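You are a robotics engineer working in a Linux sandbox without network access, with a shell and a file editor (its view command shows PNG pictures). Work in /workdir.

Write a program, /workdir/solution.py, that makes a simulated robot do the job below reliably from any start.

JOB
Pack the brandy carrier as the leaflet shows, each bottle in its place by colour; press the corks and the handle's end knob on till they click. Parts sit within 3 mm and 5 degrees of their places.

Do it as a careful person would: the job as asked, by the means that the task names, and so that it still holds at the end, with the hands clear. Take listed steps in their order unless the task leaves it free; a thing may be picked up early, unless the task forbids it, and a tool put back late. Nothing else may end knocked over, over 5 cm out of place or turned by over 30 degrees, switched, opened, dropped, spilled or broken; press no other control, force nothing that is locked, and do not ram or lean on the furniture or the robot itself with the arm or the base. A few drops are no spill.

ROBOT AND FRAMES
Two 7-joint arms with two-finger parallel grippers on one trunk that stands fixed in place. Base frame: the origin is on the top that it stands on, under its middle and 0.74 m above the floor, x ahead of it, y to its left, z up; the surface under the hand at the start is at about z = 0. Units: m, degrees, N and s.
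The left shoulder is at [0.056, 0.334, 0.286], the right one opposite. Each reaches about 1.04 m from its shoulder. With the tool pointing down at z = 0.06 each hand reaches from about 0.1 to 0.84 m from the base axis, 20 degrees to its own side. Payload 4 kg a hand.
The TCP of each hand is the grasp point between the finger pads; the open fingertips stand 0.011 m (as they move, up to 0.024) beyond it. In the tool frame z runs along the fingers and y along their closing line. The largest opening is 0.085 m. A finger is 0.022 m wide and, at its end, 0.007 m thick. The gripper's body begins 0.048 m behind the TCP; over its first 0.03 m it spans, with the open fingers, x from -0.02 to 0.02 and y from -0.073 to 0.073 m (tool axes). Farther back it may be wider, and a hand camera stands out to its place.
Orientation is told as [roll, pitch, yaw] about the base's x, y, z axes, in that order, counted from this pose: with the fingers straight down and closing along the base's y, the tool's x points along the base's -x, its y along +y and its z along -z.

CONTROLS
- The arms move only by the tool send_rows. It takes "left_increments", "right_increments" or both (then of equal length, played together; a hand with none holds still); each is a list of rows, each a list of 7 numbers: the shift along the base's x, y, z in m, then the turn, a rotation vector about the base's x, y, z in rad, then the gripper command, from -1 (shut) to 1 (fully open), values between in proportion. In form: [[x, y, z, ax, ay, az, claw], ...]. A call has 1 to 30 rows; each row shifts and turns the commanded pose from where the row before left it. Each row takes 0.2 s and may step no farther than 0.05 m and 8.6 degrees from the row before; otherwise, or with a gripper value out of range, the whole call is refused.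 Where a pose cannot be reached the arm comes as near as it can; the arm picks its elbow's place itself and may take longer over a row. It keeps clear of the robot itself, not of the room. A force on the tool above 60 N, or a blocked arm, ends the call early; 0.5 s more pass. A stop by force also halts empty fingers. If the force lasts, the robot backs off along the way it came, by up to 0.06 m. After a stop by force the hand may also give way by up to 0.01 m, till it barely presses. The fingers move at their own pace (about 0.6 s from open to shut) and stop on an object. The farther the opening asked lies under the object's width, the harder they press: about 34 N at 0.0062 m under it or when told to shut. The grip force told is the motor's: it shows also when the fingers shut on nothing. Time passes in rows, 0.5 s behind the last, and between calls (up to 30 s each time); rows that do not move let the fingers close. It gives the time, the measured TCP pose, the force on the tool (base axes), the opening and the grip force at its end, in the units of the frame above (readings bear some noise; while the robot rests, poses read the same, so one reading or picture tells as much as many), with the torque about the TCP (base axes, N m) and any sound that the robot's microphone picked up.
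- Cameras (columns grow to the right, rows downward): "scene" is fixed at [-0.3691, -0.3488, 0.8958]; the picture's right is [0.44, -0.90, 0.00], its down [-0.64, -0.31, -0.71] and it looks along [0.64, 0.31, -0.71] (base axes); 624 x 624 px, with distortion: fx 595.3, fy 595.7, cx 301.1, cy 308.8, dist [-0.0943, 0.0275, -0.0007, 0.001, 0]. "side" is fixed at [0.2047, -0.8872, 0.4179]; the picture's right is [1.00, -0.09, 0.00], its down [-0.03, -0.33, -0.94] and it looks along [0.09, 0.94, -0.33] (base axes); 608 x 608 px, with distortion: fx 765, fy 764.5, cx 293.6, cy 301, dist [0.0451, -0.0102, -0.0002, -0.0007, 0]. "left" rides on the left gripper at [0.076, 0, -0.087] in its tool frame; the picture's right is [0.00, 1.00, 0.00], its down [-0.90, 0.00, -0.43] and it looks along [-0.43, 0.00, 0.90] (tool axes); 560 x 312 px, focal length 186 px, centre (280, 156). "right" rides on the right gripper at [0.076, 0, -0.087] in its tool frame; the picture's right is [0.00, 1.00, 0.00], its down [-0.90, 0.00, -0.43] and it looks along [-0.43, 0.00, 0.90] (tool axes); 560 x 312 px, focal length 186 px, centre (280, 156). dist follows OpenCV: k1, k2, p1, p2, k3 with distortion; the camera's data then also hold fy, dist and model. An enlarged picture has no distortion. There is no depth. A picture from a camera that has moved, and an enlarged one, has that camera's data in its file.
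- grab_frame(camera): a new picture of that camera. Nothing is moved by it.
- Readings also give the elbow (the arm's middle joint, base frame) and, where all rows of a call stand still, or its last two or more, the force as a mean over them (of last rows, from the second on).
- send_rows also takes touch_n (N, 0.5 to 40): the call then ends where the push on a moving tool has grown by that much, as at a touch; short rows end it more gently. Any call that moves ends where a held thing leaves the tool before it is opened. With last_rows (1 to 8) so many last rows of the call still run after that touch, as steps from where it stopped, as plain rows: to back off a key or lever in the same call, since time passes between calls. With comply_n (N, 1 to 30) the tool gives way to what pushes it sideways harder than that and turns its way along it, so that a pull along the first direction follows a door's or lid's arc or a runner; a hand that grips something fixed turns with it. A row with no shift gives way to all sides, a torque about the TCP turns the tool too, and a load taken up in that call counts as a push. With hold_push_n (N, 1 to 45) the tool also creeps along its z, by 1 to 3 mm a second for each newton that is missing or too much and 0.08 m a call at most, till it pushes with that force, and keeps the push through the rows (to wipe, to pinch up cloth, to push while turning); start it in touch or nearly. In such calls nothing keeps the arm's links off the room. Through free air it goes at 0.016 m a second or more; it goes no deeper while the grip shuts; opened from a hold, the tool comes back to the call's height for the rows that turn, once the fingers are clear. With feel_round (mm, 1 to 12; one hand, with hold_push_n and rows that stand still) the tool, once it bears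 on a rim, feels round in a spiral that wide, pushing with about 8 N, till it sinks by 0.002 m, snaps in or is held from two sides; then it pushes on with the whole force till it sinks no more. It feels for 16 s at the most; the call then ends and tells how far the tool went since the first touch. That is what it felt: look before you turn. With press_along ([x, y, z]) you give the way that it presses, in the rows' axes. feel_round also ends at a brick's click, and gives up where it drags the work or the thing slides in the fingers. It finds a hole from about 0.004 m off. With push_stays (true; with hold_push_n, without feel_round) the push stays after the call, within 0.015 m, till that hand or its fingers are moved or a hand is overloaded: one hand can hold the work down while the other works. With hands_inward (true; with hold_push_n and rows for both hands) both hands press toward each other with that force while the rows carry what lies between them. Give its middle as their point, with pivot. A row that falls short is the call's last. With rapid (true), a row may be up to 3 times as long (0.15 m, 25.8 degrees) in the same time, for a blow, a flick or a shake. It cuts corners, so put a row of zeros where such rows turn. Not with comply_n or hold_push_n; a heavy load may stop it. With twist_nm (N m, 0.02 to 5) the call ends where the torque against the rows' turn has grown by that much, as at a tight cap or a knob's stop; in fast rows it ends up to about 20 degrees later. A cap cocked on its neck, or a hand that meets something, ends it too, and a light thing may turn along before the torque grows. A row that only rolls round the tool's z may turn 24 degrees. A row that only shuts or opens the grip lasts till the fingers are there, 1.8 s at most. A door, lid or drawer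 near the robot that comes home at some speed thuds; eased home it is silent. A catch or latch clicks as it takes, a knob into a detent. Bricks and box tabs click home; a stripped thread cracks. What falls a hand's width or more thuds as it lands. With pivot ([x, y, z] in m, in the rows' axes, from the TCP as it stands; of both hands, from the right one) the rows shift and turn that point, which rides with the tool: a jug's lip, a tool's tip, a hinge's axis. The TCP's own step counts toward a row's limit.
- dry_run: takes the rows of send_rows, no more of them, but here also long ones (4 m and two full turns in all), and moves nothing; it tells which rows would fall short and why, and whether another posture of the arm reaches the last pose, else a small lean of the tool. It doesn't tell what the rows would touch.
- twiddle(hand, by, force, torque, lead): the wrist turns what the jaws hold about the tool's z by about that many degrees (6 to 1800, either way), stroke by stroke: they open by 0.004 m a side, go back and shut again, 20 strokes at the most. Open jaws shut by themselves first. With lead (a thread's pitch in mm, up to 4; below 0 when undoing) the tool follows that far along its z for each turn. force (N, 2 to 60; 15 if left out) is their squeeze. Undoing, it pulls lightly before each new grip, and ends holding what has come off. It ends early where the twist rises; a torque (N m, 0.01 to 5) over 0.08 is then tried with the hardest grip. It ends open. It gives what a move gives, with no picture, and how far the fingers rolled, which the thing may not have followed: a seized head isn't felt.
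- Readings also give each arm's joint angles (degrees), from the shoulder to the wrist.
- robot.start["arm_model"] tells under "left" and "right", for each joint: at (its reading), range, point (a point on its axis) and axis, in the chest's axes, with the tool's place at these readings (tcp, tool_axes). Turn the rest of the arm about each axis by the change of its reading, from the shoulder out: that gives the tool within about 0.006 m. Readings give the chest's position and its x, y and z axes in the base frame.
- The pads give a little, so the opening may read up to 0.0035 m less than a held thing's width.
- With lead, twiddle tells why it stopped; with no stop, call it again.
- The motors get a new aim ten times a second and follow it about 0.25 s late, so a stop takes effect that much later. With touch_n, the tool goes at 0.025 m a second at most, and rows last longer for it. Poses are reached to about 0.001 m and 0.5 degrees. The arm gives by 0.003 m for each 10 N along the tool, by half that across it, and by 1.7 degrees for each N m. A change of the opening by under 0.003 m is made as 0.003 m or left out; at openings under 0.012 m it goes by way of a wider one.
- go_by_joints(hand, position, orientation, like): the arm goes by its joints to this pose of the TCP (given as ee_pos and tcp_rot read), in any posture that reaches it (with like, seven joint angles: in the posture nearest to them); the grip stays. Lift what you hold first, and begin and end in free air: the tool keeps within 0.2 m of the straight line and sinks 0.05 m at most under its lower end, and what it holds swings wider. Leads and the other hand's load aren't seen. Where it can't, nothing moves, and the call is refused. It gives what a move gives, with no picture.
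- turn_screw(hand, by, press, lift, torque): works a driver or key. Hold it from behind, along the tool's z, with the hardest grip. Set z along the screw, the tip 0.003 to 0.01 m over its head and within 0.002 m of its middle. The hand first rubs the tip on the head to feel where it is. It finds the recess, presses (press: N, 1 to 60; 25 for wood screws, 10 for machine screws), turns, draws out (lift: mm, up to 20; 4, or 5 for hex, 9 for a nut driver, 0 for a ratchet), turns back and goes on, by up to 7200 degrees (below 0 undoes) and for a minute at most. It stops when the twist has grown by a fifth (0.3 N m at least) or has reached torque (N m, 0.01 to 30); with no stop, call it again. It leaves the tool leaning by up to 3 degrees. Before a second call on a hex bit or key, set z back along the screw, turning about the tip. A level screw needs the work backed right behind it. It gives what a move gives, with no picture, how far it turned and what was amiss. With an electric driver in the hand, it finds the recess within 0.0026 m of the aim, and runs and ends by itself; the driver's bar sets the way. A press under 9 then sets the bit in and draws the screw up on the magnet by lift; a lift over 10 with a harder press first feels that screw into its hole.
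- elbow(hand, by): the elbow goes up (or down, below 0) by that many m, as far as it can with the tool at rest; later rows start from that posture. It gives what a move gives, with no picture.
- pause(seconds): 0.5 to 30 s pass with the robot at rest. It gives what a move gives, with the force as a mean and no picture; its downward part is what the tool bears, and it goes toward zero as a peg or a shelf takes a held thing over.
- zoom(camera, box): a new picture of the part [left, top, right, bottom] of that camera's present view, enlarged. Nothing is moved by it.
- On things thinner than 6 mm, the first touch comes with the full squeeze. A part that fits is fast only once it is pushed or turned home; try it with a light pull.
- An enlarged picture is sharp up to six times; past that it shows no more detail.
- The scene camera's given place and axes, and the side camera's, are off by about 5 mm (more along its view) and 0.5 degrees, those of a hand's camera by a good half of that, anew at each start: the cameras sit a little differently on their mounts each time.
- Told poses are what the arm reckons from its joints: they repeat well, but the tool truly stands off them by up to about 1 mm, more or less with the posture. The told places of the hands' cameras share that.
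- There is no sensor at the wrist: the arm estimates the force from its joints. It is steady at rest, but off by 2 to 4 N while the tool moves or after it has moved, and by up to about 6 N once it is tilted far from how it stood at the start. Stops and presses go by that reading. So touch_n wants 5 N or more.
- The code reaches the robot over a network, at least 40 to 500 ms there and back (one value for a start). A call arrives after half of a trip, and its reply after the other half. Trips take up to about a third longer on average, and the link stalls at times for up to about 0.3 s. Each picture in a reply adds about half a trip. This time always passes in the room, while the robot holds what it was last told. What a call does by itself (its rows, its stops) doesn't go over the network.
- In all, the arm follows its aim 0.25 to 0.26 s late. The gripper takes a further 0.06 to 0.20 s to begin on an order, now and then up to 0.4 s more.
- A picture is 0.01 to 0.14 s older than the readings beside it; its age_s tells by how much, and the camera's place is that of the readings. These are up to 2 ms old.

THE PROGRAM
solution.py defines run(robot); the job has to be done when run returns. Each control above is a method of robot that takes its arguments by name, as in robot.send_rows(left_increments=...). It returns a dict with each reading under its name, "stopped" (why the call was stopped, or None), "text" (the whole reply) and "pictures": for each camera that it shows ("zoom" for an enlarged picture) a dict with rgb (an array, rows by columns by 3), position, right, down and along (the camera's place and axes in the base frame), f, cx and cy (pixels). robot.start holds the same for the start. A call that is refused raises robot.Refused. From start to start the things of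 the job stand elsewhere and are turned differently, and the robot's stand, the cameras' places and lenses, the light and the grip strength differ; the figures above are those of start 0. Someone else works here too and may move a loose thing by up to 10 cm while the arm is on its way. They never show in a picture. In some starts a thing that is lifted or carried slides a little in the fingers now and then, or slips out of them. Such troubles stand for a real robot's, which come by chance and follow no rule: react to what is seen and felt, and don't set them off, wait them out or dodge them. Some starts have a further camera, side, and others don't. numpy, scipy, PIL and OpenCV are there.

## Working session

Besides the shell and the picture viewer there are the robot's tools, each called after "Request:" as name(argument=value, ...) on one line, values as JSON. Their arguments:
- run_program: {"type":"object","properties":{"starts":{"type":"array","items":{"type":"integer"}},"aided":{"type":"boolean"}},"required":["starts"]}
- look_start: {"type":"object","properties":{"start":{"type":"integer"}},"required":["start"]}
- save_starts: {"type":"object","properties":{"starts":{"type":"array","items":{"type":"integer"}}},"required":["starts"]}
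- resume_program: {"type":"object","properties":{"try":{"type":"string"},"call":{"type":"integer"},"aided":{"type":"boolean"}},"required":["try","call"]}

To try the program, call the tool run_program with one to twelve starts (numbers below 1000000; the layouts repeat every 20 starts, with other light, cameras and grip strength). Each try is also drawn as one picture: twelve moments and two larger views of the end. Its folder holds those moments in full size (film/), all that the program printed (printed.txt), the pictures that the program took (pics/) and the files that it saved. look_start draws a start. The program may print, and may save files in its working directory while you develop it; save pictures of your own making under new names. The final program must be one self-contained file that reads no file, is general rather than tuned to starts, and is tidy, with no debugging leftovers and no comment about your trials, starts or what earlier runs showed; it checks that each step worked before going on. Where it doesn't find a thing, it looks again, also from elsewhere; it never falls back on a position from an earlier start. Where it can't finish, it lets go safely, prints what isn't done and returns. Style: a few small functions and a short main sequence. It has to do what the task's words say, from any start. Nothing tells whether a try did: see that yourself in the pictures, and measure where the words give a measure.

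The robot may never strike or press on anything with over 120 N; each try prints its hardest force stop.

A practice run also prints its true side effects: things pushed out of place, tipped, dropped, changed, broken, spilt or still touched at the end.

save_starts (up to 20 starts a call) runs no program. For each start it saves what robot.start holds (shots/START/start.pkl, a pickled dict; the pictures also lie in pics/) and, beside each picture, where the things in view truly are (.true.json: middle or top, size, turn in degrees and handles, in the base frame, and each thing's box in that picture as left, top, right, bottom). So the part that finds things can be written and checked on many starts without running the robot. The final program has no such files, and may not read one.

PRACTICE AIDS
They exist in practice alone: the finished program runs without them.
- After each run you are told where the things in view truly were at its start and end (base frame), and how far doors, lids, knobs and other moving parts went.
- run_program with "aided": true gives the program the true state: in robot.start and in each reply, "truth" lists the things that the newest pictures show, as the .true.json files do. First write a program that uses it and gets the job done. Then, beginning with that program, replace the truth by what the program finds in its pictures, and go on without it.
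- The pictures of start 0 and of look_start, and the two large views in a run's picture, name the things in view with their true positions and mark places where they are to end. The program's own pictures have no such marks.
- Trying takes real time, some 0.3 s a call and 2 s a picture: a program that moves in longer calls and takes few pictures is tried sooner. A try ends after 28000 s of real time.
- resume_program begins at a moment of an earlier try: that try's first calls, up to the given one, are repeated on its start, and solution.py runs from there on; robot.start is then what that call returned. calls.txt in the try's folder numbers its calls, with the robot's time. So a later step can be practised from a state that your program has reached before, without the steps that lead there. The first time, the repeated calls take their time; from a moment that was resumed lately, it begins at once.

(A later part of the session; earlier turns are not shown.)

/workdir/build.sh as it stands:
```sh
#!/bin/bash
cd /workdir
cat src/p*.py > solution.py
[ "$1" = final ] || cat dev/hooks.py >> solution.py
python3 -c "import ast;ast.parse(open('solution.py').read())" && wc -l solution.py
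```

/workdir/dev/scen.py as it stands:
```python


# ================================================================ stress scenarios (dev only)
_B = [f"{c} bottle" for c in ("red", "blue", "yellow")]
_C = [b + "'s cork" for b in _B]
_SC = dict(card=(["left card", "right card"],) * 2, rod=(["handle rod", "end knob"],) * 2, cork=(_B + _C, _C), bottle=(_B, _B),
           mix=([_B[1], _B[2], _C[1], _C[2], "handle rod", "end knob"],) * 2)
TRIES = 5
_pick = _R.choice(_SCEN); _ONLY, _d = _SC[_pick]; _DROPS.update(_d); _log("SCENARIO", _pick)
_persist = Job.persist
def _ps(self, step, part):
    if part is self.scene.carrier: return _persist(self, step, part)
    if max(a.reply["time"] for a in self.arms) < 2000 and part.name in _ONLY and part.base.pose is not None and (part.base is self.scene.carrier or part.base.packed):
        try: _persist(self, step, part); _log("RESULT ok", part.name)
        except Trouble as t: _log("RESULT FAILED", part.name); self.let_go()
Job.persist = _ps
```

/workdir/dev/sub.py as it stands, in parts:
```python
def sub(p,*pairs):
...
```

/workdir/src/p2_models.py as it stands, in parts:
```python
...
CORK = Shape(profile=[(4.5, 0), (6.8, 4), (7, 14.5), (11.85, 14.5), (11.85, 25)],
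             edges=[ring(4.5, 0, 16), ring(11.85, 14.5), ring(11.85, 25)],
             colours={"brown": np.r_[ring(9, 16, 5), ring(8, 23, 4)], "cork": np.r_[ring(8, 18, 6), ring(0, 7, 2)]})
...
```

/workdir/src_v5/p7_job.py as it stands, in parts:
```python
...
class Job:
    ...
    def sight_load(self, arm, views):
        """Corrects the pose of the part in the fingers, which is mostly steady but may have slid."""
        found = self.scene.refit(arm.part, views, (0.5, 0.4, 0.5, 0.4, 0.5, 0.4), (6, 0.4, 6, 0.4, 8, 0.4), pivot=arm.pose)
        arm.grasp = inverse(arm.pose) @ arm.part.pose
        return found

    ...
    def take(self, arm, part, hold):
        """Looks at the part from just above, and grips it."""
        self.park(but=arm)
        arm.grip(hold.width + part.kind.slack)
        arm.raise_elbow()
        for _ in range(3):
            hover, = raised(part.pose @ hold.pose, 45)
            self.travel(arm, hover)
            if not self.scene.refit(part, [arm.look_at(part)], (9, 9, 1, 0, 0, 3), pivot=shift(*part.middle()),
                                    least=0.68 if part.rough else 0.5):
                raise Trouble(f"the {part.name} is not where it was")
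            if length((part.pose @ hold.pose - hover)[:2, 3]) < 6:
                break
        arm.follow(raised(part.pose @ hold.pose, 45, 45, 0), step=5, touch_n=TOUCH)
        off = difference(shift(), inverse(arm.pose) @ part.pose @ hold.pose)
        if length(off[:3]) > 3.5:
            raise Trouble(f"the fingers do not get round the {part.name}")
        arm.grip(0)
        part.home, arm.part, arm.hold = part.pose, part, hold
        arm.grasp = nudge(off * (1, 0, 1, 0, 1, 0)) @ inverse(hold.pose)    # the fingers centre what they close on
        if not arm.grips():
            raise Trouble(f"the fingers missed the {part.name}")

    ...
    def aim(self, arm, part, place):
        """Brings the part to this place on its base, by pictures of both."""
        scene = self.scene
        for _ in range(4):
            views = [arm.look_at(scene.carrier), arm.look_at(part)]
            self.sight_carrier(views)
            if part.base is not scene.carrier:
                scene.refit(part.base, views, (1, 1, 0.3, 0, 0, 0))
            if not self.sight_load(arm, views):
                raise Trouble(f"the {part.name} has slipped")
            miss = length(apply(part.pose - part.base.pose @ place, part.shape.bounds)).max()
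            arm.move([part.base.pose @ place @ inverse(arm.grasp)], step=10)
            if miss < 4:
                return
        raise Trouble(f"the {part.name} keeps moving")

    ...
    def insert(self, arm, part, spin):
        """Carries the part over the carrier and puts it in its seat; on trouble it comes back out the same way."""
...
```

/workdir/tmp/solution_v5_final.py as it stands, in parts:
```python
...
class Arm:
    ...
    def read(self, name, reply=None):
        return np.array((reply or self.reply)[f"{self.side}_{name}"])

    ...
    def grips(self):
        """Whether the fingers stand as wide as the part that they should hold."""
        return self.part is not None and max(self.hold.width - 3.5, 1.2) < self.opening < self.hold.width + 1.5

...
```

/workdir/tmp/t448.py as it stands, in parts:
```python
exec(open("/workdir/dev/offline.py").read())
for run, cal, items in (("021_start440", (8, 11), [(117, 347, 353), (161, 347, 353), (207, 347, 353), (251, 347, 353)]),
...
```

View /workdir/tmp/m.jpg

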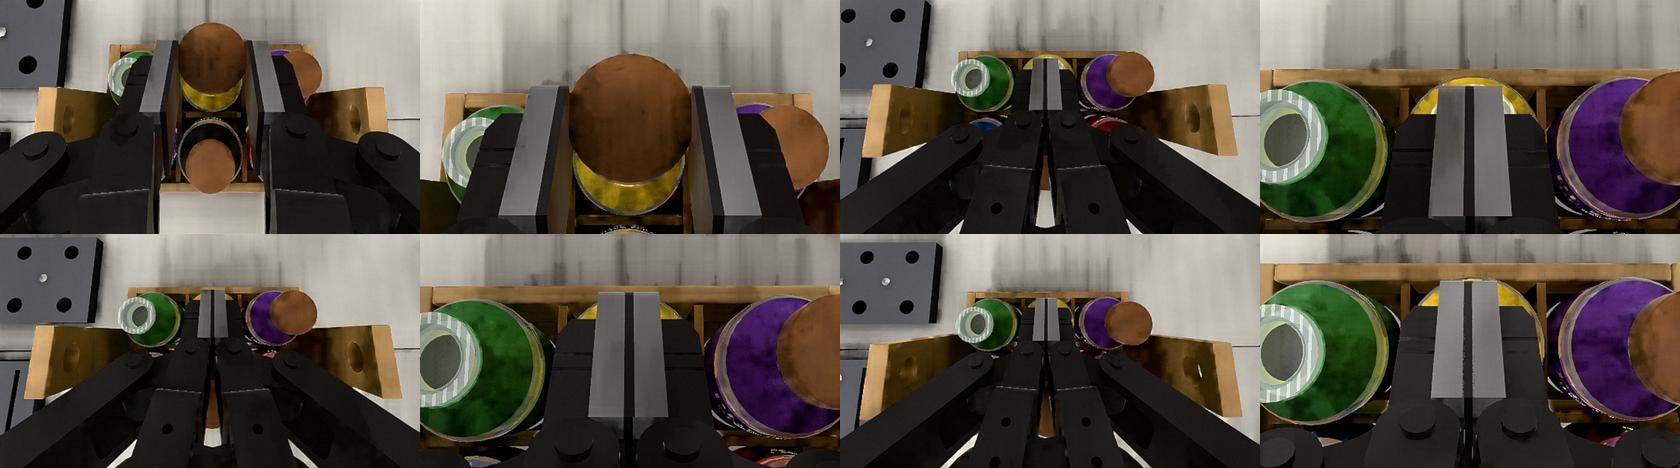

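```bash
cd /workdir && cat dev/sub.py; cat dev/stress.sh; cat dev/stress.py 2>/dev/null | head -120; cat dev/brief.sh
```

```text
def sub(p,*pairs):
    s=open(p).read()
    for old,new in pairs:
        if isinstance(old,tuple):
            a=s.index(old[0]); b=s.index(old[1],a); s=s[:a]+new+s[b:]
        else:
            assert s.count(old)==1,(p,old,s.count(old)); s=s.replace(old,new)
    open(p,'w').write(s)
#!/bin/bash
# stress.sh card rod cork bottle : builds a stress solution that picks one of these scenarios at random
cd /workdir; ./build.sh; cat dev/drops.py >> solution.py; echo "_SCEN = '$*'.split()" >> solution.py; cat dev/scen.py >> solution.py
#!/bin/bash
# brief.sh RUN from to : only the decisions of a log
awk -v a="$2" -v b="$3" '$0~a{f=1} f&&$0~b&&n++>0{exit} f{print; n++}' /workdir/runs/$1/log.txt | grep -E "^  plan|^  -> |^drag|^TROUBLE in (take|advance|set_down|check|drag|insert|examine|move_to)|^set_down|^insert|^RESULT|^DROP|hold_push|^TROUBLE in fetch: (no|the .* not to be)" | sed -E "s/ cpu [0-9.]+//; s/ +/ /g; s/\[ /[/g; s/ \]/]/g; s/array//g; s/TROUBLE in/!!/; s/\.[0-9]+ / /g; s/\.[0-9]+\]/]/g; s/err.*//" | cut -c1-${4:-120}
```

```bash
cd /workdir && cat dev/drops.py dev/scen.py; python3 - <<'EOF'
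import sys; sys.path.insert(0, "/workdir/dev")
from sub import sub
sub("/workdir/src/p7_job.py",
 ("            if not self.sight_load(arm, views):\n", "            if not (arm.grips() and self.sight_load(arm, views)):\n"),
 ("least=0.68 if part.rough else 0.5):", "least=0.68 if part.rough and part.shape is CORK else 0.5):"))
EOF
```

```text
# ================================================================ induced drops (dev only)
import random as _random
_R = _random.Random(_os.urandom(8))
_TN = dict(red="cherry", black="walnut", blue="fig", purple="plum", yellow="quince", green="sage")
def _truth(job, part):
    key = _TN[part.name.split()[0]] if part.shape is BOTTLE else part.name.split()[-1]
    found = {}
    for cam in ("scene", "side", "left", "right"):
        try: r = job.robot.grab_frame(camera=cam)
        except Exception: continue
        t = r.get("truth") or []
        for x in (t["things"] if isinstance(t, dict) else t):
            if key in x["name"]: found[tuple(x["centre"])] = x
        if found and part.shape in (BOTTLE, ROD): break
    others = [o.middle() for o in job.scene.parts if o is not part and o.shape is part.shape and o.pose is not None]
    return [x for c, x in found.items() if all(length(1000 * np.array(c) - o) > 12 for o in others)]
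def _drop(job, arm, part, spin):
    tool = part.goal() @ part.kind.above @ spin @ inverse(arm.grasp)
    k, send = _R.choice([2, 2, 3, 3, 4, 6, 8, 9, 10, 11, 12, 14, 16]), job.robot.send_rows
    class Shim:
        def send_rows(self, **o):
            rows = o[arm.side + "_increments"]; n = min(k, len(rows) - 2); rows = [list(r) for r in rows[:n + 2]]
            for r in rows[n:]: r[6] = min((arm.opening + 6) / 42.5 - 1, 1)
            reply = dict(send(**{arm.side + "_increments": rows})); reply["stopped"] = f"stopped in row {n} (x): INDUCED drop"
            return reply
    arm.robot = Shim()
    try: job.travel(arm, tool)
    finally: arm.robot = job.robot
_DROPS = set()
_insert = Job.insert
def _ins(self, arm, part, spin):
    if part.name in _DROPS:
        _DROPS.discard(part.name)
        try: _drop(self, arm, part, spin)
        except Trouble:
            arm.follow([arm.pose] * 5)
            _log("DROPPED", part.name, "at", _p(arm.pose), "from", part.home[:3, 3].round())
            self.where = _truth(self, part) if part.shape is not KNOB else []
            _log("TRUTH", part.name, [{k: v for k, v in x.items() if k in ("centre", "tilt", "yaw", "foot_top_z")} for x in self.where])
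            raise
    return _insert(self, arm, part, spin)
Job.insert = _ins


# ================================================================ stress scenarios (dev only)
_B = [f"{c} bottle" for c in ("red", "blue", "yellow")]
_C = [b + "'s cork" for b in _B]
_SC = dict(card=(["left card", "right card"],) * 2, rod=(["handle rod", "end knob"],) * 2, cork=(_B + _C, _C), bottle=(_B, _B),
           mix=([_B[1], _B[2], _C[1], _C[2], "handle rod", "end knob"],) * 2)
TRIES = 5
_pick = _R.choice(_SCEN); _ONLY, _d = _SC[_pick]; _DROPS.update(_d); _log("SCENARIO", _pick)
_persist = Job.persist
def _ps(self, step, part):
    if part is self.scene.carrier: return _persist(self, step, part)
    if max(a.reply["time"] for a in self.arms) < 2000 and part.name in _ONLY and part.base.pose is not None and (part.base is self.scene.carrier or part.base.packed):
        try: _persist(self, step, part); _log("RESULT ok", part.name)
        except Trouble as t: _log("RESULT FAILED", part.name); self.let_go()
Job.persist = _ps
```

```bash
cd /workdir && export OMP_NUM_THREADS=1 OPENBLAS_NUM_THREADS=1 && ./build.sh && mkdir -p tmp/smk && cd tmp/smk && timeout 500 python3 /workdir/dev/smoke.py 1 2 2>&1 | tail -4; cd /workdir; dev/stress.sh card; python3 -c "import ast;ast.parse(open('solution.py').read())"
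```

```text
1466 solution.py
Trouble: the right hand stopped on its way: stopped in row 1 (x): the held thing left the tool
smoke done: sim 882 calls 352 real 55
1466 solution.py
```

Request:
run_program(starts=[340,341,342,343,345,347,349,350,351,353,357,359], aided=true)

```text
start 340: the program ran to its end; ended at 567 s after 202 calls; force stops 0; side effects: none; picture: runs/022_start340/film.png
truly, at the start (base frame, m): bottle carrier middle [0.213, 0.096, 0.085], turned -72.0 degrees; divider card middle [0.32, -0.075, 0.029], turned 0.0 degrees; divider card middle [0.32, -0.125, 0.029], turned 0.0 degrees; plum brandy bottle middle [0.33, 0.452, 0.059], turned -128.0 degrees; quince brandy bottle middle [0.243, 0.439, 0.059], turned 46.0 degrees; sage brandy bottle middle [0.101, 0.204, 0.059], turned 18.0 degrees; cherry liqueur bottle middle [0.347, 0.353, 0.059], turned -63.0 degrees; walnut liqueur bottle middle [0.393, 0.147, 0.059], turned -49.0 degrees; fig brandy bottle middle [0.183, 0.306, 0.059], turned -41.0 degrees; handle rod middle [0.401, -0.2, 0.026], turned 0.0 degrees; cork middle [0.062, 0.08, 0.013], turned 35.0 degrees; cork middle [0.272, -0.03, 0.013], turned -87.0 degrees; cork middle [0.377, -0.368, 0.013], turned 68.0 degrees; cork middle [0.396, 0.058, 0.013], turned -163.0 degrees; cork middle [0.257, -0.235, 0.013], turned -28.0 degrees; cork middle [0.066, -0.065, 0.013], turned 93.0 degrees
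truly, at the end (base frame, m): bottle carrier middle [0.544, -0.104, 0.085], turned -91.0 degrees; divider card middle [0.544, -0.126, 0.033], turned -2.0 degrees; divider card middle [0.544, -0.082, 0.033], turned -1.0 degrees; plum brandy bottle middle [0.33, 0.452, 0.059], turned -128.0 degrees; quince brandy bottle middle [0.243, 0.439, 0.059], turned 46.0 degrees; sage brandy bottle middle [0.101, 0.204, 0.059], turned 18.0 degrees; cherry liqueur bottle middle [0.347, 0.353, 0.059], turned -63.0 degrees; walnut liqueur bottle middle [0.393, 0.147, 0.059], turned -49.0 degrees; fig brandy bottle middle [0.183, 0.306, 0.059], turned -41.0 degrees; handle rod middle [0.401, -0.2, 0.026], turned 0.0 degrees; cork middle [0.062, 0.08, 0.013], turned 35.0 degrees; cork middle [0.272, -0.03, 0.013], turned -87.0 degrees; cork middle [0.377, -0.368, 0.013], turned 68.0 degrees; cork middle [0.396, 0.058, 0.013], turned -163.0 degrees; cork middle [0.257, -0.235, 0.013], turned -28.0 degrees; cork middle [0.066, -0.065, 0.013], turned 93.0 degrees
Trouble: the right hand stopped on its way: stopped in row 11 (x): INDUCED drop
Trouble: the right hand stopped on its way: stopped in row 3 (x): INDUCED drop

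start 341: the program ran to its end; ended at 862 s after 298 calls; force stops 0; side effects: none; picture: runs/022_start341/film.png
truly, at the start (base frame, m): bottle carrier middle [0.262, 0.061, 0.085], turned 1.0 degrees; divider card middle [0.42, -0.125, 0.029], turned 0.0 degrees; divider card middle [0.42, -0.175, 0.029], turned 0.0 degrees; plum brandy bottle middle [0.497, 0.393, 0.059], turned -100.0 degrees; quince brandy bottle middle [0.34, 0.437, 0.059], turned 61.0 degrees; sage brandy bottle middle [0.3, 0.277, 0.059], turned 66.0 degrees; cherry liqueur bottle middle [0.446, 0.201, 0.059], turned -24.0 degrees; walnut liqueur bottle middle [0.439, 0.121, 0.059], turned 165.0 degrees; fig brandy bottle middle [0.386, 0.289, 0.059], turned 158.0 degrees; handle rod middle [0.501, -0.25, 0.026], turned 0.0 degrees; cork middle [0.415, 0.064, 0.013], turned -16.0 degrees; cork middle [0.286, 0.185, 0.013], turned -36.0 degrees; cork middle [0.381, -0.269, 0.013], turned -155.0 degrees; cork middle [0.368, -0.022, 0.013], turned 112.0 degrees; cork middle [0.091, -0.117, 0.013], turned -156.0 degrees; cork middle [0.327, -0.38, 0.013], turned -126.0 degrees
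truly, at the end (base frame, m): bottle carrier middle [0.285, 0.062, 0.085], turned -89.0 degrees; divider card middle [0.285, 0.039, 0.033], turned 1.0 degrees; divider card middle [0.284, 0.085, 0.033], turned 2.0 degrees; plum brandy bottle middle [0.497, 0.393, 0.059], turned -100.0 degrees; quince brandy bottle middle [0.34, 0.437, 0.059], turned 61.0 degrees; sage brandy bottle middle [0.3, 0.277, 0.059], turned 66.0 degrees; cherry liqueur bottle middle [0.446, 0.201, 0.059], turned -24.0 degrees; walnut liqueur bottle middle [0.439, 0.121, 0.059], turned 165.0 degrees; fig brandy bottle middle [0.386, 0.289, 0.059], turned 158.0 degrees; handle rod middle [0.501, -0.25, 0.026], turned 0.0 degrees; cork middle [0.415, 0.064, 0.013], turned -16.0 degrees; cork middle [0.286, 0.185, 0.013], turned -36.0 degrees; cork middle [0.381, -0.269, 0.013], turned -155.0 degrees; cork middle [0.387, 0.001, 0.012], turned 92.0 degrees; cork middle [0.091, -0.117, 0.013], turned -156.0 degrees; cork middle [0.327, -0.38, 0.013], turned -126.0 degrees
Trouble: the right hand stopped on its way: stopped in row 3 (x): INDUCED drop
Trouble: the right hand stopped on its way: stopped in row 10 (x): INDUCED drop
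Trouble: the fingers do not get round the right card

start 342: the program ran to its end; ended at 1483 s after 466 calls; force stops 0; side effects: none; picture: runs/022_start342/film.png
truly, at the start (base frame, m): bottle carrier middle [0.379, 0.031, 0.085], turned -92.0 degrees; divider card middle [0.42, -0.125, 0.029], turned 0.0 degrees; divider card middle [0.42, -0.175, 0.029], turned 0.0 degrees; plum brandy bottle middle [0.431, 0.362, 0.059], turned 115.0 degrees; quince brandy bottle middle [0.288, 0.35, 0.059], turned 172.0 degrees; sage brandy bottle middle [0.305, 0.203, 0.059], turned 36.0 degrees; cherry liqueur bottle middle [0.34, 0.285, 0.059], turned -75.0 degrees; walnut liqueur bottle middle [0.444, 0.195, 0.059], turned 112.0 degrees; fig brandy bottle middle [0.173, 0.273, 0.059], turned -71.0 degrees; handle rod middle [0.501, -0.25, 0.026], turned 0.0 degrees; cork middle [0.638, -0.167, 0.013], turned -155.0 degrees; cork middle [0.134, -0.212, 0.013], turned 26.0 degrees; cork middle [0.499, -0.021, 0.013], turned -110.0 degrees; cork middle [0.192, -0.218, 0.013], turned -26.0 degrees; cork middle [0.331, -0.277, 0.013], turned -113.0 degrees; cork middle [0.221, 0.093, 0.013], turned 17.0 degrees
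truly, at the end (base frame, m): bottle carrier middle [0.367, 0.039, 0.085], turned -93.0 degrees; divider card middle [0.369, 0.062, 0.033], turned -3.0 degrees; divider card middle [0.403, -0.067, 0.002], turned 1.0 degrees; plum brandy bottle middle [0.431, 0.362, 0.059], turned 115.0 degrees; quince brandy bottle middle [0.288, 0.35, 0.059], turned 172.0 degrees; sage brandy bottle middle [0.305, 0.203, 0.059], turned 36.0 degrees; cherry liqueur bottle middle [0.34, 0.285, 0.059], turned -75.0 degrees; walnut liqueur bottle middle [0.444, 0.195, 0.059], turned 112.0 degrees; fig brandy bottle middle [0.173, 0.273, 0.059], turned -71.0 degrees; handle rod middle [0.501, -0.25, 0.026], turned 0.0 degrees; cork middle [0.638, -0.167, 0.013], turned -155.0 degrees; cork middle [0.134, -0.212, 0.013], turned 26.0 degrees; cork middle [0.499, -0.021, 0.013], turned -110.0 degrees; cork middle [0.192, -0.218, 0.013], turned -26.0 degrees; cork middle [0.331, -0.277, 0.013], turned -113.0 degrees; cork middle [0.221, 0.093, 0.013], turned 17.0 degrees
Trouble: the carrier is not where it was
Trouble: the right hand stopped on its way: stopped in row 8 (x): INDUCED drop
Trouble: no hold suits the right card
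Trouble: there is no room round the right card
Trouble: there is no room round the right card
Trouble: there is no room round the right card
Trouble: there is no room round the right card

start 343: the program ran to its end; ended at 1362 s after 401 calls; force stops 0; side effects: none; picture: runs/022_start343/film.png
truly, at the start (base frame, m): bottle carrier middle [0.329, 0.155, 0.085], turned -155.0 degrees; divider card middle [0.42, -0.025, 0.029], turned 0.0 degrees; divider card middle [0.42, -0.075, 0.029], turned 0.0 degrees; plum brandy bottle middle [0.323, 0.603, 0.059], turned -24.0 degrees; quince brandy bottle middle [0.137, 0.416, 0.059], turned -145.0 degrees; sage brandy bottle middle [0.244, 0.335, 0.059], turned 12.0 degrees; cherry liqueur bottle middle [0.414, 0.466, 0.059], turned -15.0 degrees; walnut liqueur bottle middle [0.434, 0.272, 0.059], turned -11.0 degrees; fig brandy bottle middle [0.426, 0.372, 0.059], turned -36.0 degrees; handle rod middle [0.501, -0.15, 0.026], turned 0.0 degrees; cork middle [0.302, -0.216, 0.013], turned 44.0 degrees; cork middle [0.346, -0.143, 0.013], turned -164.0 degrees; cork middle [0.493, 0.094, 0.013], turned -153.0 degrees; cork middle [0.408, -0.211, 0.013], turned 120.0 degrees; cork middle [0.143, 0.04, 0.013], turned 135.0 degrees; cork middle [0.12, -0.151, 0.013], turned 126.0 degrees
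truly, at the end (base frame, m): bottle carrier middle [0.345, 0.161, 0.085], turned -90.0 degrees; divider card middle [0.345, 0.184, 0.033], turned 0.0 degrees; divider card middle [0.345, 0.139, 0.033], turned -1.0 degrees; plum brandy bottle middle [0.323, 0.603, 0.059], turned -24.0 degrees; quince brandy bottle middle [0.137, 0.416, 0.059], turned -145.0 degrees; sage brandy bottle middle [0.244, 0.335, 0.059], turned 12.0 degrees; cherry liqueur bottle middle [0.414, 0.466, 0.059], turned -15.0 degrees; walnut liqueur bottle middle [0.434, 0.272, 0.059], turned -11.0 degrees; fig brandy bottle middle [0.426, 0.372, 0.059], turned -36.0 degrees; handle rod middle [0.501, -0.15, 0.026], turned 0.0 degrees; cork middle [0.302, -0.216, 0.013], turned 44.0 degrees; cork middle [0.346, -0.143, 0.013], turned -164.0 degrees; cork middle [0.493, 0.094, 0.013], turned -153.0 degrees; cork middle [0.408, -0.211, 0.013], turned 120.0 degrees; cork middle [0.143, 0.04, 0.013], turned 135.0 degrees; cork middle [0.12, -0.151, 0.013], turned 126.0 degrees
Trouble: the left hand stopped on its way: stopped in row 10 (x): INDUCED drop
Trouble: the fingers missed the right card
Trouble: the right card is not where it was
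Trouble: the right card is not where it was
Trouble: the right hand stopped on its way: stopped in row 12 (x): INDUCED drop

start 345: the program ran to its end; ended at 1157 s after 340 calls; force stops 0; side effects: none; picture: runs/022_start345/film.png
truly, at the start (base frame, m): bottle carrier middle [0.212, 0.055, 0.085], turned 78.0 degrees; divider card middle [0.37, -0.175, 0.029], turned 0.0 degrees; divider card middle [0.37, -0.225, 0.029], turned 0.0 degrees; plum brandy bottle middle [0.351, 0.329, 0.059], turned 10.0 degrees; quince brandy bottle middle [0.24, 0.388, 0.059], turned -64.0 degrees; sage brandy bottle middle [0.096, 0.07, 0.059], turned 3.0 degrees; cherry liqueur bottle middle [0.392, 0.215, 0.059], turned -3.0 degrees; walnut liqueur bottle middle [0.425, 0.151, 0.059], turned 114.0 degrees; fig brandy bottle middle [0.255, 0.216, 0.059], turned -129.0 degrees; handle rod middle [0.451, -0.3, 0.026], turned 0.0 degrees; cork middle [0.329, -0.313, 0.013], turned 126.0 degrees; cork middle [0.336, 0.07, 0.013], turned -23.0 degrees; cork middle [0.078, -0.148, 0.013], turned 88.0 degrees; cork middle [0.419, 0.049, 0.013], turned 103.0 degrees; cork middle [0.08, -0.035, 0.013], turned 105.0 degrees; cork middle [0.345, -0.034, 0.013], turned 122.0 degrees
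truly, at the end (base frame, m): bottle carrier middle [0.526, 0.001, 0.085], turned -90.0 degrees; divider card middle [0.526, 0.023, 0.033], turned -179.0 degrees; divider card middle [0.526, -0.021, 0.033], turned -1.0 degrees; plum brandy bottle middle [0.351, 0.329, 0.059], turned 10.0 degrees; quince brandy bottle middle [0.24, 0.388, 0.059], turned -64.0 degrees; sage brandy bottle middle [0.096, 0.07, 0.059], turned 3.0 degrees; cherry liqueur bottle middle [0.392, 0.215, 0.059], turned -3.0 degrees; walnut liqueur bottle middle [0.425, 0.151, 0.059], turned 114.0 degrees; fig brandy bottle middle [0.255, 0.216, 0.059], turned -129.0 degrees; handle rod middle [0.451, -0.3, 0.026], turned 0.0 degrees; cork middle [0.282, -0.395, 0.011], turned 130.0 degrees; cork middle [0.336, 0.07, 0.013], turned -23.0 degrees; cork middle [0.078, -0.148, 0.013], turned 88.0 degrees; cork middle [0.419, 0.049, 0.013], turned 103.0 degrees; cork middle [0.08, -0.035, 0.013], turned 105.0 degrees; cork middle [0.329, 0.031, 0.012], turned -167.0 degrees
Trouble: the left hand stopped on its way: stopped in row 2 (x): INDUCED drop
Trouble: the right card is not where it was
Trouble: the right hand stopped on its way: stopped in row 3 (x): INDUCED drop

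start 347: the program ran to its end; ended at 1280 s after 410 calls; force stops 0; side effects: none; picture: runs/022_start347/film.png
truly, at the start (base frame, m): bottle carrier middle [0.387, -0.005, 0.085], turned 85.0 degrees; divider card middle [0.42, -0.175, 0.029], turned 0.0 degrees; divider card middle [0.42, -0.225, 0.029], turned 0.0 degrees; plum brandy bottle middle [0.495, 0.333, 0.059], turned -107.0 degrees; quince brandy bottle middle [0.299, 0.37, 0.059], turned 107.0 degrees; sage brandy bottle middle [0.213, 0.028, 0.059], turned -16.0 degrees; cherry liqueur bottle middle [0.469, 0.258, 0.059], turned -106.0 degrees; walnut liqueur bottle middle [0.452, 0.119, 0.059], turned -137.0 degrees; fig brandy bottle middle [0.304, 0.134, 0.059], turned 84.0 degrees; handle rod middle [0.501, -0.3, 0.026], turned 0.0 degrees; cork middle [0.655, -0.116, 0.013], turned 143.0 degrees; cork middle [0.109, -0.146, 0.013], turned 140.0 degrees; cork middle [0.582, -0.181, 0.013], turned -112.0 degrees; cork middle [0.5, -0.075, 0.013], turned 115.0 degrees; cork middle [0.265, -0.065, 0.013], turned -53.0 degrees; cork middle [0.419, -0.361, 0.013], turned 45.0 degrees
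truly, at the end (base frame, m): bottle carrier middle [0.406, -0.02, 0.085], turned -90.0 degrees; divider card middle [0.406, 0.002, 0.033], turned 1.0 degrees; divider card middle [0.406, -0.042, 0.033], turned -1.0 degrees; plum brandy bottle middle [0.495, 0.333, 0.059], turned -107.0 degrees; quince brandy bottle middle [0.299, 0.37, 0.059], turned 107.0 degrees; sage brandy bottle middle [0.213, 0.028, 0.059], turned -16.0 degrees; cherry liqueur bottle middle [0.469, 0.258, 0.059], turned -106.0 degrees; walnut liqueur bottle middle [0.452, 0.119, 0.059], turned -137.0 degrees; fig brandy bottle middle [0.304, 0.134, 0.059], turned 84.0 degrees; handle rod middle [0.501, -0.3, 0.026], turned 0.0 degrees; cork middle [0.655, -0.116, 0.013], turned 143.0 degrees; cork middle [0.109, -0.146, 0.013], turned 140.0 degrees; cork middle [0.582, -0.181, 0.013], turned -112.0 degrees; cork middle [0.5, -0.075, 0.013], turned 115.0 degrees; cork middle [0.265, -0.065, 0.013], turned -53.0 degrees; cork middle [0.419, -0.361, 0.013], turned 45.0 degrees
Trouble: the right hand stopped on its way: stopped in row 3 (x): INDUCED drop
Trouble: the right hand stopped on its way: stopped in row 4 (x): INDUCED drop
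Trouble: the right card is not where it was
Trouble: the right card is not where it was
Trouble: the right card is not where it was

start 349: the program ran to its end; ended at 1325 s after 413 calls; force stops 0; side effects: none; picture: runs/022_start349/film.png
truly, at the start (base frame, m): bottle carrier middle [0.363, -0.068, 0.085], turned -145.0 degrees; divider card middle [0.42, -0.275, 0.029], turned 0.0 degrees; divider card middle [0.42, -0.325, 0.029], turned 0.0 degrees; plum brandy bottle middle [0.416, 0.283, 0.059], turned -47.0 degrees; quince brandy bottle middle [0.138, 0.22, 0.059], turned 121.0 degrees; sage brandy bottle middle [0.297, 0.11, 0.059], turned -9.0 degrees; cherry liqueur bottle middle [0.467, 0.136, 0.059], turned 9.0 degrees; walnut liqueur bottle middle [0.426, 0.061, 0.059], turned -88.0 degrees; fig brandy bottle middle [0.124, 0.004, 0.059], turned 126.0 degrees; handle rod middle [0.501, -0.4, 0.026], turned 0.0 degrees; cork middle [0.566, -0.254, 0.013], turned -138.0 degrees; cork middle [0.213, -0.104, 0.013], turned -14.0 degrees; cork middle [0.558, -0.327, 0.013], turned 96.0 degrees; cork middle [0.283, -0.203, 0.013], turned 96.0 degrees; cork middle [0.563, -0.044, 0.013], turned -13.0 degrees; cork middle [0.197, -0.316, 0.013], turned 159.0 degrees
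truly, at the end (base frame, m): bottle carrier middle [0.405, -0.072, 0.085], turned -89.0 degrees; divider card middle [0.405, -0.05, 0.033], turned 1.0 degrees; divider card middle [0.254, 0.36, 0.002], turned 180.0 degrees; plum brandy bottle middle [0.416, 0.283, 0.059], turned -47.0 degrees; quince brandy bottle middle [0.138, 0.22, 0.059], turned 121.0 degrees; sage brandy bottle middle [0.297, 0.11, 0.059], turned -9.0 degrees; cherry liqueur bottle middle [0.467, 0.136, 0.059], turned 9.0 degrees; walnut liqueur bottle middle [0.426, 0.061, 0.059], turned -88.0 degrees; fig brandy bottle middle [0.124, 0.004, 0.059], turned 126.0 degrees; handle rod middle [0.501, -0.4, 0.026], turned 0.0 degrees; cork middle [0.566, -0.254, 0.013], turned -138.0 degrees; cork middle [0.213, -0.104, 0.013], turned -14.0 degrees; cork middle [0.558, -0.327, 0.013], turned 96.0 degrees; cork middle [0.283, -0.203, 0.013], turned 96.0 degrees; cork middle [0.563, -0.044, 0.013], turned -13.0 degrees; cork middle [0.197, -0.316, 0.013], turned 159.0 degrees
Trouble: the right hand stopped on its way: stopped in row 9 (x): INDUCED drop
Trouble: the right hand stopped on its way: stopped in row 6 (x): INDUCED drop
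Trouble: the right card is not where it was
Trouble: the right card is not where it was
Trouble: the right card is not where it was
Trouble: the right card is not where it was

start 350: the program ran to its end; ended at 705 s after 242 calls; force stops 0; side effects: none; picture: runs/022_start350/film.png
truly, at the start (base frame, m): bottle carrier middle [0.18, -0.006, 0.085], turned 96.0 degrees; divider card middle [0.42, -0.225, 0.029], turned 0.0 degrees; divider card middle [0.42, -0.275, 0.029], turned 0.0 degrees; plum brandy bottle middle [0.49, 0.143, 0.059], turned 35.0 degrees; quince brandy bottle middle [0.373, 0.378, 0.059], turned 29.0 degrees; sage brandy bottle middle [0.384, 0.018, 0.059], turned 104.0 degrees; cherry liqueur bottle middle [0.379, 0.259, 0.059], turned -65.0 degrees; walnut liqueur bottle middle [0.33, 0.133, 0.059], turned 82.0 degrees; fig brandy bottle middle [0.228, 0.181, 0.059], turned -24.0 degrees; handle rod middle [0.501, -0.35, 0.026], turned 0.0 degrees; cork middle [0.623, -0.184, 0.013], turned -124.0 degrees; cork middle [0.085, -0.116, 0.013], turned 85.0 degrees; cork middle [0.287, -0.124, 0.013], turned -175.0 degrees; cork middle [0.558, -0.14, 0.013], turned 139.0 degrees; cork middle [0.3, -0.386, 0.013], turned -165.0 degrees; cork middle [0.147, -0.18, 0.013], turned -147.0 degrees
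truly, at the end (base frame, m): bottle carrier middle [0.503, -0.001, 0.085], turned -90.0 degrees; divider card middle [0.502, 0.021, 0.033], turned 1.0 degrees; divider card middle [0.503, -0.024, 0.033], turned 0.0 degrees; plum brandy bottle middle [0.49, 0.143, 0.059], turned 35.0 degrees; quince brandy bottle middle [0.373, 0.378, 0.059], turned 29.0 degrees; sage brandy bottle middle [0.384, 0.018, 0.059], turned 104.0 degrees; cherry liqueur bottle middle [0.379, 0.259, 0.059], turned -65.0 degrees; walnut liqueur bottle middle [0.33, 0.133, 0.059], turned 82.0 degrees; fig brandy bottle middle [0.228, 0.181, 0.059], turned -24.0 degrees; handle rod middle [0.501, -0.35, 0.026], turned 0.0 degrees; cork middle [0.623, -0.184, 0.013], turned -124.0 degrees; cork middle [0.085, -0.116, 0.013], turned 85.0 degrees; cork middle [0.287, -0.124, 0.013], turned -175.0 degrees; cork middle [0.558, -0.14, 0.013], turned 139.0 degrees; cork middle [0.3, -0.386, 0.013], turned -165.0 degrees; cork middle [0.147, -0.18, 0.013], turned -147.0 degrees
Trouble: the right hand stopped on its way: stopped in row 3 (x): INDUCED drop
Trouble: the right hand stopped on its way: stopped in row 4 (x): INDUCED drop

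start 351: the program ran to its end; ended at 1300 s after 407 calls; force stops 0; side effects: none; picture: runs/022_start351/film.png
truly, at the start (base frame, m): bottle carrier middle [0.362, 0.057, 0.085], turned -94.0 degrees; divider card middle [0.42, -0.125, 0.029], turned 0.0 degrees; divider card middle [0.42, -0.175, 0.029], turned 0.0 degrees; plum brandy bottle middle [0.467, 0.342, 0.059], turned 101.0 degrees; quince brandy bottle middle [0.328, 0.498, 0.059], turned 23.0 degrees; sage brandy bottle middle [0.329, 0.249, 0.059], turned -152.0 degrees; cherry liqueur bottle middle [0.368, 0.334, 0.059], turned -56.0 degrees; walnut liqueur bottle middle [0.433, 0.262, 0.059], turned -170.0 degrees; fig brandy bottle middle [0.198, 0.275, 0.059], turned 94.0 degrees; handle rod middle [0.501, -0.25, 0.026], turned 0.0 degrees; cork middle [0.207, 0.088, 0.013], turned 119.0 degrees; cork middle [0.454, -0.018, 0.013], turned -134.0 degrees; cork middle [0.335, -0.273, 0.013], turned -44.0 degrees; cork middle [0.485, 0.114, 0.013], turned -72.0 degrees; cork middle [0.537, -0.019, 0.013], turned 87.0 degrees; cork middle [0.152, -0.216, 0.013], turned 75.0 degrees
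truly, at the end (base frame, m): bottle carrier middle [0.343, 0.083, 0.085], turned -89.0 degrees; divider card middle [0.343, 0.105, 0.033], turned 2.0 degrees; divider card middle [0.343, 0.06, 0.033], turned 0.0 degrees; plum brandy bottle middle [0.467, 0.342, 0.059], turned 101.0 degrees; quince brandy bottle middle [0.328, 0.498, 0.059], turned 23.0 degrees; sage brandy bottle middle [0.329, 0.249, 0.059], turned -152.0 degrees; cherry liqueur bottle middle [0.368, 0.334, 0.059], turned -56.0 degrees; walnut liqueur bottle middle [0.433, 0.262, 0.059], turned -170.0 degrees; fig brandy bottle middle [0.198, 0.275, 0.059], turned 94.0 degrees; handle rod middle [0.501, -0.25, 0.026], turned 0.0 degrees; cork middle [0.207, 0.088, 0.013], turned 119.0 degrees; cork middle [0.455, -0.018, 0.013], turned -149.0 degrees; cork middle [0.335, -0.273, 0.013], turned -44.0 degrees; cork middle [0.494, 0.126, 0.012], turned -32.0 degrees; cork middle [0.537, -0.019, 0.013], turned 87.0 degrees; cork middle [0.152, -0.216, 0.013], turned 75.0 degrees
Trouble: the right hand stopped on its way: stopped in row 3 (x): INDUCED drop
Trouble: the right hand stopped on its way: stopped in row 14 (x): INDUCED drop
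Trouble: the right card is not where it was
Trouble: the right card is not where it was
Trouble: the right card is not where it was

start 353: the program ran to its end; ended at 1286 s after 413 calls; force stops 1, the hardest at 66 N; side effects: none; picture: runs/022_start353/film.png
truly, at the start (base frame, m): bottle carrier middle [0.405, -0.129, 0.085], turned 15.0 degrees; divider card middle [0.42, -0.275, 0.029], turned 0.0 degrees; divider card middle [0.42, -0.325, 0.029], turned 0.0 degrees; plum brandy bottle middle [0.478, 0.231, 0.059], turned -141.0 degrees; quince brandy bottle middle [0.21, 0.283, 0.059], turned -151.0 degrees; sage brandy bottle middle [0.177, -0.068, 0.059], turned -148.0 degrees; cherry liqueur bottle middle [0.367, 0.107, 0.059], turned -80.0 degrees; walnut liqueur bottle middle [0.469, 0.006, 0.059], turned 71.0 degrees; fig brandy bottle middle [0.226, 0.074, 0.059], turned -23.0 degrees; handle rod middle [0.501, -0.4, 0.026], turned 0.0 degrees; cork middle [0.276, -0.107, 0.013], turned -9.0 degrees; cork middle [0.619, -0.256, 0.013], turned 82.0 degrees; cork middle [0.377, -0.225, 0.013], turned 97.0 degrees; cork middle [0.249, -0.175, 0.013], turned -179.0 degrees; cork middle [0.431, -0.4, 0.013], turned 121.0 degrees; cork middle [0.239, -0.389, 0.013], turned -18.0 degrees
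truly, at the end (base frame, m): bottle carrier middle [0.343, 0.22, 0.085], turned -90.0 degrees; divider card middle [0.344, 0.243, 0.033], turned -180.0 degrees; divider card middle [0.474, 0.35, 0.025], turned 53.0 degrees; plum brandy bottle middle [0.478, 0.231, 0.059], turned -141.0 degrees; quince brandy bottle middle [0.21, 0.283, 0.059], turned -151.0 degrees; sage brandy bottle middle [0.177, -0.068, 0.059], turned -148.0 degrees; cherry liqueur bottle middle [0.367, 0.107, 0.059], turned -80.0 degrees; walnut liqueur bottle middle [0.469, 0.006, 0.059], turned 71.0 degrees; fig brandy bottle middle [0.226, 0.074, 0.059], turned -23.0 degrees; handle rod middle [0.501, -0.431, 0.026], turned -1.0 degrees; cork middle [0.276, -0.107, 0.013], turned -9.0 degrees; cork middle [0.619, -0.256, 0.013], turned 82.0 degrees; cork middle [0.377, -0.225, 0.013], turned 97.0 degrees; cork middle [0.249, -0.175, 0.013], turned -179.0 degrees; cork middle [0.431, -0.4, 0.013], turned 121.0 degrees; cork middle [0.239, -0.389, 0.013], turned -18.0 degrees
Trouble: the right hand stopped on its way: stopped in row 9 (x): INDUCED drop
Trouble: the right card is not to be seen
Trouble: the right card is not where it was
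Trouble: the right card is not where it was
Trouble: the right card is not where it was
Trouble: the left hand stopped on its way: stopped in row 12 (x): INDUCED drop

start 357: the program ran to its end; ended at 1075 s after 336 calls; force stops 0; side effects: none; picture: runs/022_start357/film.png
truly, at the start (base frame, m): bottle carrier middle [0.228, -0.021, 0.085], turned 145.0 degrees; divider card middle [0.42, -0.225, 0.029], turned 0.0 degrees; divider card middle [0.42, -0.275, 0.029], turned 0.0 degrees; plum brandy bottle middle [0.313, 0.276, 0.059], turned -15.0 degrees; quince brandy bottle middle [0.111, 0.2, 0.059], turned 176.0 degrees; sage brandy bottle middle [0.415, 0.129, 0.059], turned 50.0 degrees; cherry liqueur bottle middle [0.391, 0.252, 0.059], turned 49.0 degrees; walnut liqueur bottle middle [0.39, -0.008, 0.059], turned 95.0 degrees; fig brandy bottle middle [0.281, 0.138, 0.059], turned 97.0 degrees; handle rod middle [0.501, -0.35, 0.026], turned 0.0 degrees; cork middle [0.256, -0.355, 0.013], turned -22.0 degrees; cork middle [0.453, -0.06, 0.013], turned -135.0 degrees; cork middle [0.399, -0.311, 0.013], turned 65.0 degrees; cork middle [0.205, -0.362, 0.013], turned 50.0 degrees; cork middle [0.575, -0.307, 0.013], turned 100.0 degrees; cork middle [0.351, -0.37, 0.013], turned 44.0 degrees
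truly, at the end (base frame, m): bottle carrier middle [0.283, 0.0, 0.085], turned -90.0 degrees; divider card middle [0.283, 0.023, 0.033], turned 1.0 degrees; divider card middle [0.283, -0.022, 0.033], turned 0.0 degrees; plum brandy bottle middle [0.313, 0.276, 0.059], turned -15.0 degrees; quince brandy bottle middle [0.111, 0.2, 0.059], turned 176.0 degrees; sage brandy bottle middle [0.415, 0.129, 0.059], turned 50.0 degrees; cherry liqueur bottle middle [0.391, 0.252, 0.059], turned 49.0 degrees; walnut liqueur bottle middle [0.39, -0.008, 0.059], turned 95.0 degrees; fig brandy bottle middle [0.281, 0.138, 0.059], turned 97.0 degrees; handle rod middle [0.501, -0.35, 0.026], turned 0.0 degrees; cork middle [0.256, -0.355, 0.013], turned -22.0 degrees; cork middle [0.453, -0.06, 0.013], turned -135.0 degrees; cork middle [0.399, -0.311, 0.013], turned 65.0 degrees; cork middle [0.205, -0.362, 0.013], turned 50.0 degrees; cork middle [0.575, -0.307, 0.013], turned 100.0 degrees; cork middle [0.351, -0.37, 0.013], turned 44.0 degrees
Trouble: the right hand stopped on its way: stopped in row 16 (x): INDUCED drop
Trouble: the right card is not where it was
Trouble: the right card is not where it was
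Trouble: the right hand stopped on its way: stopped in row 2 (x): INDUCED drop

start 359: the program ran to its end; ended at 2175 s after 640 calls; force stops 0; side effects: none; picture: runs/022_start359/film.png
truly, at the start (base frame, m): bottle carrier middle [0.402, 0.104, 0.085], turned -74.0 degrees; divider card middle [0.42, -0.125, 0.029], turned 0.0 degrees; divider card middle [0.42, -0.175, 0.029], turned 0.0 degrees; plum brandy bottle middle [0.427, 0.429, 0.059], turned -6.0 degrees; quince brandy bottle middle [0.083, 0.238, 0.059], turned 57.0 degrees; sage brandy bottle middle [0.239, 0.204, 0.059], turned -132.0 degrees; cherry liqueur bottle middle [0.347, 0.353, 0.059], turned -46.0 degrees; walnut liqueur bottle middle [0.415, 0.254, 0.059], turned -93.0 degrees; fig brandy bottle middle [0.233, 0.275, 0.059], turned -80.0 degrees; handle rod middle [0.501, -0.25, 0.026], turned 0.0 degrees; cork middle [0.235, -0.288, 0.013], turned 55.0 degrees; cork middle [0.252, 0.045, 0.013], turned -139.0 degrees; cork middle [0.163, 0.117, 0.013], turned -4.0 degrees; cork middle [0.411, -0.049, 0.013], turned -146.0 degrees; cork middle [0.265, -0.024, 0.013], turned -107.0 degrees; cork middle [0.603, -0.074, 0.013], turned -62.0 degrees
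truly, at the end (base frame, m): bottle carrier middle [0.4, 0.083, 0.085], turned -93.0 degrees; divider card middle [0.381, -0.041, 0.043], turned -135.0 degrees; divider card middle [0.401, 0.106, 0.033], turned -2.0 degrees; plum brandy bottle middle [0.427, 0.429, 0.059], turned -6.0 degrees; quince brandy bottle middle [0.083, 0.238, 0.059], turned 57.0 degrees; sage brandy bottle middle [0.239, 0.204, 0.059], turned -132.0 degrees; cherry liqueur bottle middle [0.347, 0.353, 0.059], turned -46.0 degrees; walnut liqueur bottle middle [0.415, 0.254, 0.059], turned -93.0 degrees; fig brandy bottle middle [0.233, 0.275, 0.059], turned -80.0 degrees; handle rod middle [0.501, -0.25, 0.026], turned 0.0 degrees; cork middle [0.235, -0.288, 0.013], turned 55.0 degrees; cork middle [0.252, 0.045, 0.013], turned -139.0 degrees; cork middle [0.163, 0.117, 0.013], turned -4.0 degrees; cork middle [0.434, -0.004, 0.012], turned -124.0 degrees; cork middle [0.264, -0.023, 0.011], turned 77.0 degrees; cork middle [0.603, -0.074, 0.013], turned -62.0 degrees
Trouble: the right hand stopped on its way: stopped in row 4 (x): INDUCED drop
Trouble: the right hand stopped on its way: stopped in row 4 (x): INDUCED drop
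Trouble: no hold suits the right card
Trouble: no hold suits the right card
Trouble: the right card is not where it was
Trouble: the right card is not where it was
```

```bash
cd /workdir; for s in 349 353; do echo "== $s"; dev/brief.sh 022_start$s DROPPED XXXX 130 | head -60; done
```

```text
== 349
DROPPED left card at [452 -238 239] h-0 t-15 from [418. -325. 5.]
 -> None
 -> (([443., -222., 10.]), 'z', ([0.05, 1. , -0]), 'y', ([-0 , 0.02, 0]))
 plan5 right pick [443 -274. 59] h0 t-15 put [425 -58. 63] h-0 t-15 c3.3
insert right left card 
RESULT ok left card
 plan6 right pick [479 -224 37] h-3 t-33 put [640. -159 87] h90 t45 c23.7
set_down right 
 plan7 left pick [605 -140. 76] h-0 t45 put [200. 106 62] h270 t-45 c10.8
set_down left 
 plan8 right pick [200. 164 55] h90 t-15 put [426. -102 64] h-0 t-15 c4.2
DROPPED right card at [218 150 240] h85 t-14 from [201. 138. 0.]
 -> (([219., 164., 2.]), 'z', ([1. , 0.09, -0]), 'y', ([0.01, 0.01, 1.]))
 plan10 right pick [221 142 19] h95 t-0 put [640. -118. 22] h270 t0 c43.9
set_down right 
 plan11 right pick [640. -181 20] h270 t-45 put [293 226 87] h135 t45 c22.2
set_down right 
 plan12 left pick [304 264 76] h45 t-45 put [371 -94 67] h0 t45 c10.0
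!! take: the right card is not where it was
 -> (([246., 275., 2.]), 'z', ([0.71, 0 , 0.]), 'y', ([-0., -0., 1.]))
 plan14 right pick [274 245 20] h134 t45 put [640. -159 87] h270 t-45 c26.5
set_down right 
 plan15 left pick [605 -140. 76] h-0 t45 put [200. 106 62] h270 t-45 c10.9
!! take: the right card is not where it was
 -> (([639., -192., 2.]), 'z', ([-1., 0., 0.]), 'y', ([0., -0., 1.]))
 plan17 right pick [638 -232 20] h269 t-45 put [293 226 87] h135 t45 c27.0
set_down right 
 plan18 left pick [304 264 76] h45 t-45 put [371 -95. 67] h0 t45 c13.9
!! take: the right card is not where it was
 -> (([281., 240., 43.]), 'z', ([0.71, 0.71, -0.]), 'y', ([0.71, -0.71, -0]))
 plan20 left pick [295 225 83] h-45 t-46 put [319 360. 87] h0 t-45 c15.1
set_down left 
 plan21 left pick [300. 394 76] h90 t-45 put [371 -95. 67] h0 t45 c10.0
!! take: the right card is not where it was
RESULT FAILED right card
== 353
DROPPED left card at [456 -279 239] h26 t-24 from [418. -325. 5.]
 -> (([454., -318., 28.]), 'z', ([0.39, -0.92, 0]), 'y', ([-0.15, -0.01, 0]))
 plan5 right pick [444. -278. 59.] h0 t-25 put [315 241 63.] h180 t-25 c13.3
insert right left card 
RESULT ok left card
drag right card 
 363 r n1 {'hold_push_n': 10} -> [485 -317 32] h0 t-7 
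 -> None
!! fetch: the right card is not to be seen
 -> (([430., -333., 20.]), 'z', ([0.38, -0.93, -0]), 'y', ([0.01, -0.01, 1.]))
 plan8 right pick [450 -324 37] h22 t-0 put [324 -4 22] h135 t0 c47.6
set_down right 
 plan9 right pick [369 -49 20] h-45 t-45 put [660. -199 87] h90 t45 c33.1
set_down right 
 plan10 left pick [625 -180. 76] h-0 t45 put [460. 393 62] h90 t-45 c10.7
!! take: the right card is not where it was
 -> (([660., -229., 2.]), 'z', ([-1., -0., 0.]), 'y', ([0., 0., 1.]))
 plan12 right pick [659 -207. 19] h90 t0 put [455 -135 22] h-45 t0 c48.8
set_down right 
 plan13 right pick [469 -149 20] h-45 t-45 put [353 -33 87] h135 t45 c33.7
set_down right 
 plan14 left pick [315 -44 76] h45 t45 put [460. 393 62] h90 t-45 c10.5
!! take: the right card is not where it was
 -> (([375., -57., 2.]), 'z', ([-0.71, -0 , 0.]), 'y', ([0., 0., 1.]))
 plan16 right pick [403 -86 20] h-45 t-45 put [386 -86 87] h-45 t45 c35.0
set_down right 
 plan17 left pick [375 -124 76] h225 t-45 put [460. 393 62] h270 t45 c11.6
!! take: the right card is not where it was
 -> (([433., -134., 2.]), 'z', ([-0.71, -0.71, 0.]), 'y', ([0., 0., 1.]))
 plan19 right pick [403 -104 20] h135 t-45 put [333 -13 87] h135 t45 c35.2
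set_down right 
 plan20 left pick [295 -24 76] h225 t-45 put [460. 393 62] h270 t45 c11.4
set_down left 
 plan21 left pick [460. 384 55] h90 t-15 put [366. 196 63] h-0 t-15 c4.5
DROPPED right card at [420 276 240.] h47 t-14 from [460. 358. -0.]
RESULT FAILED right card
```

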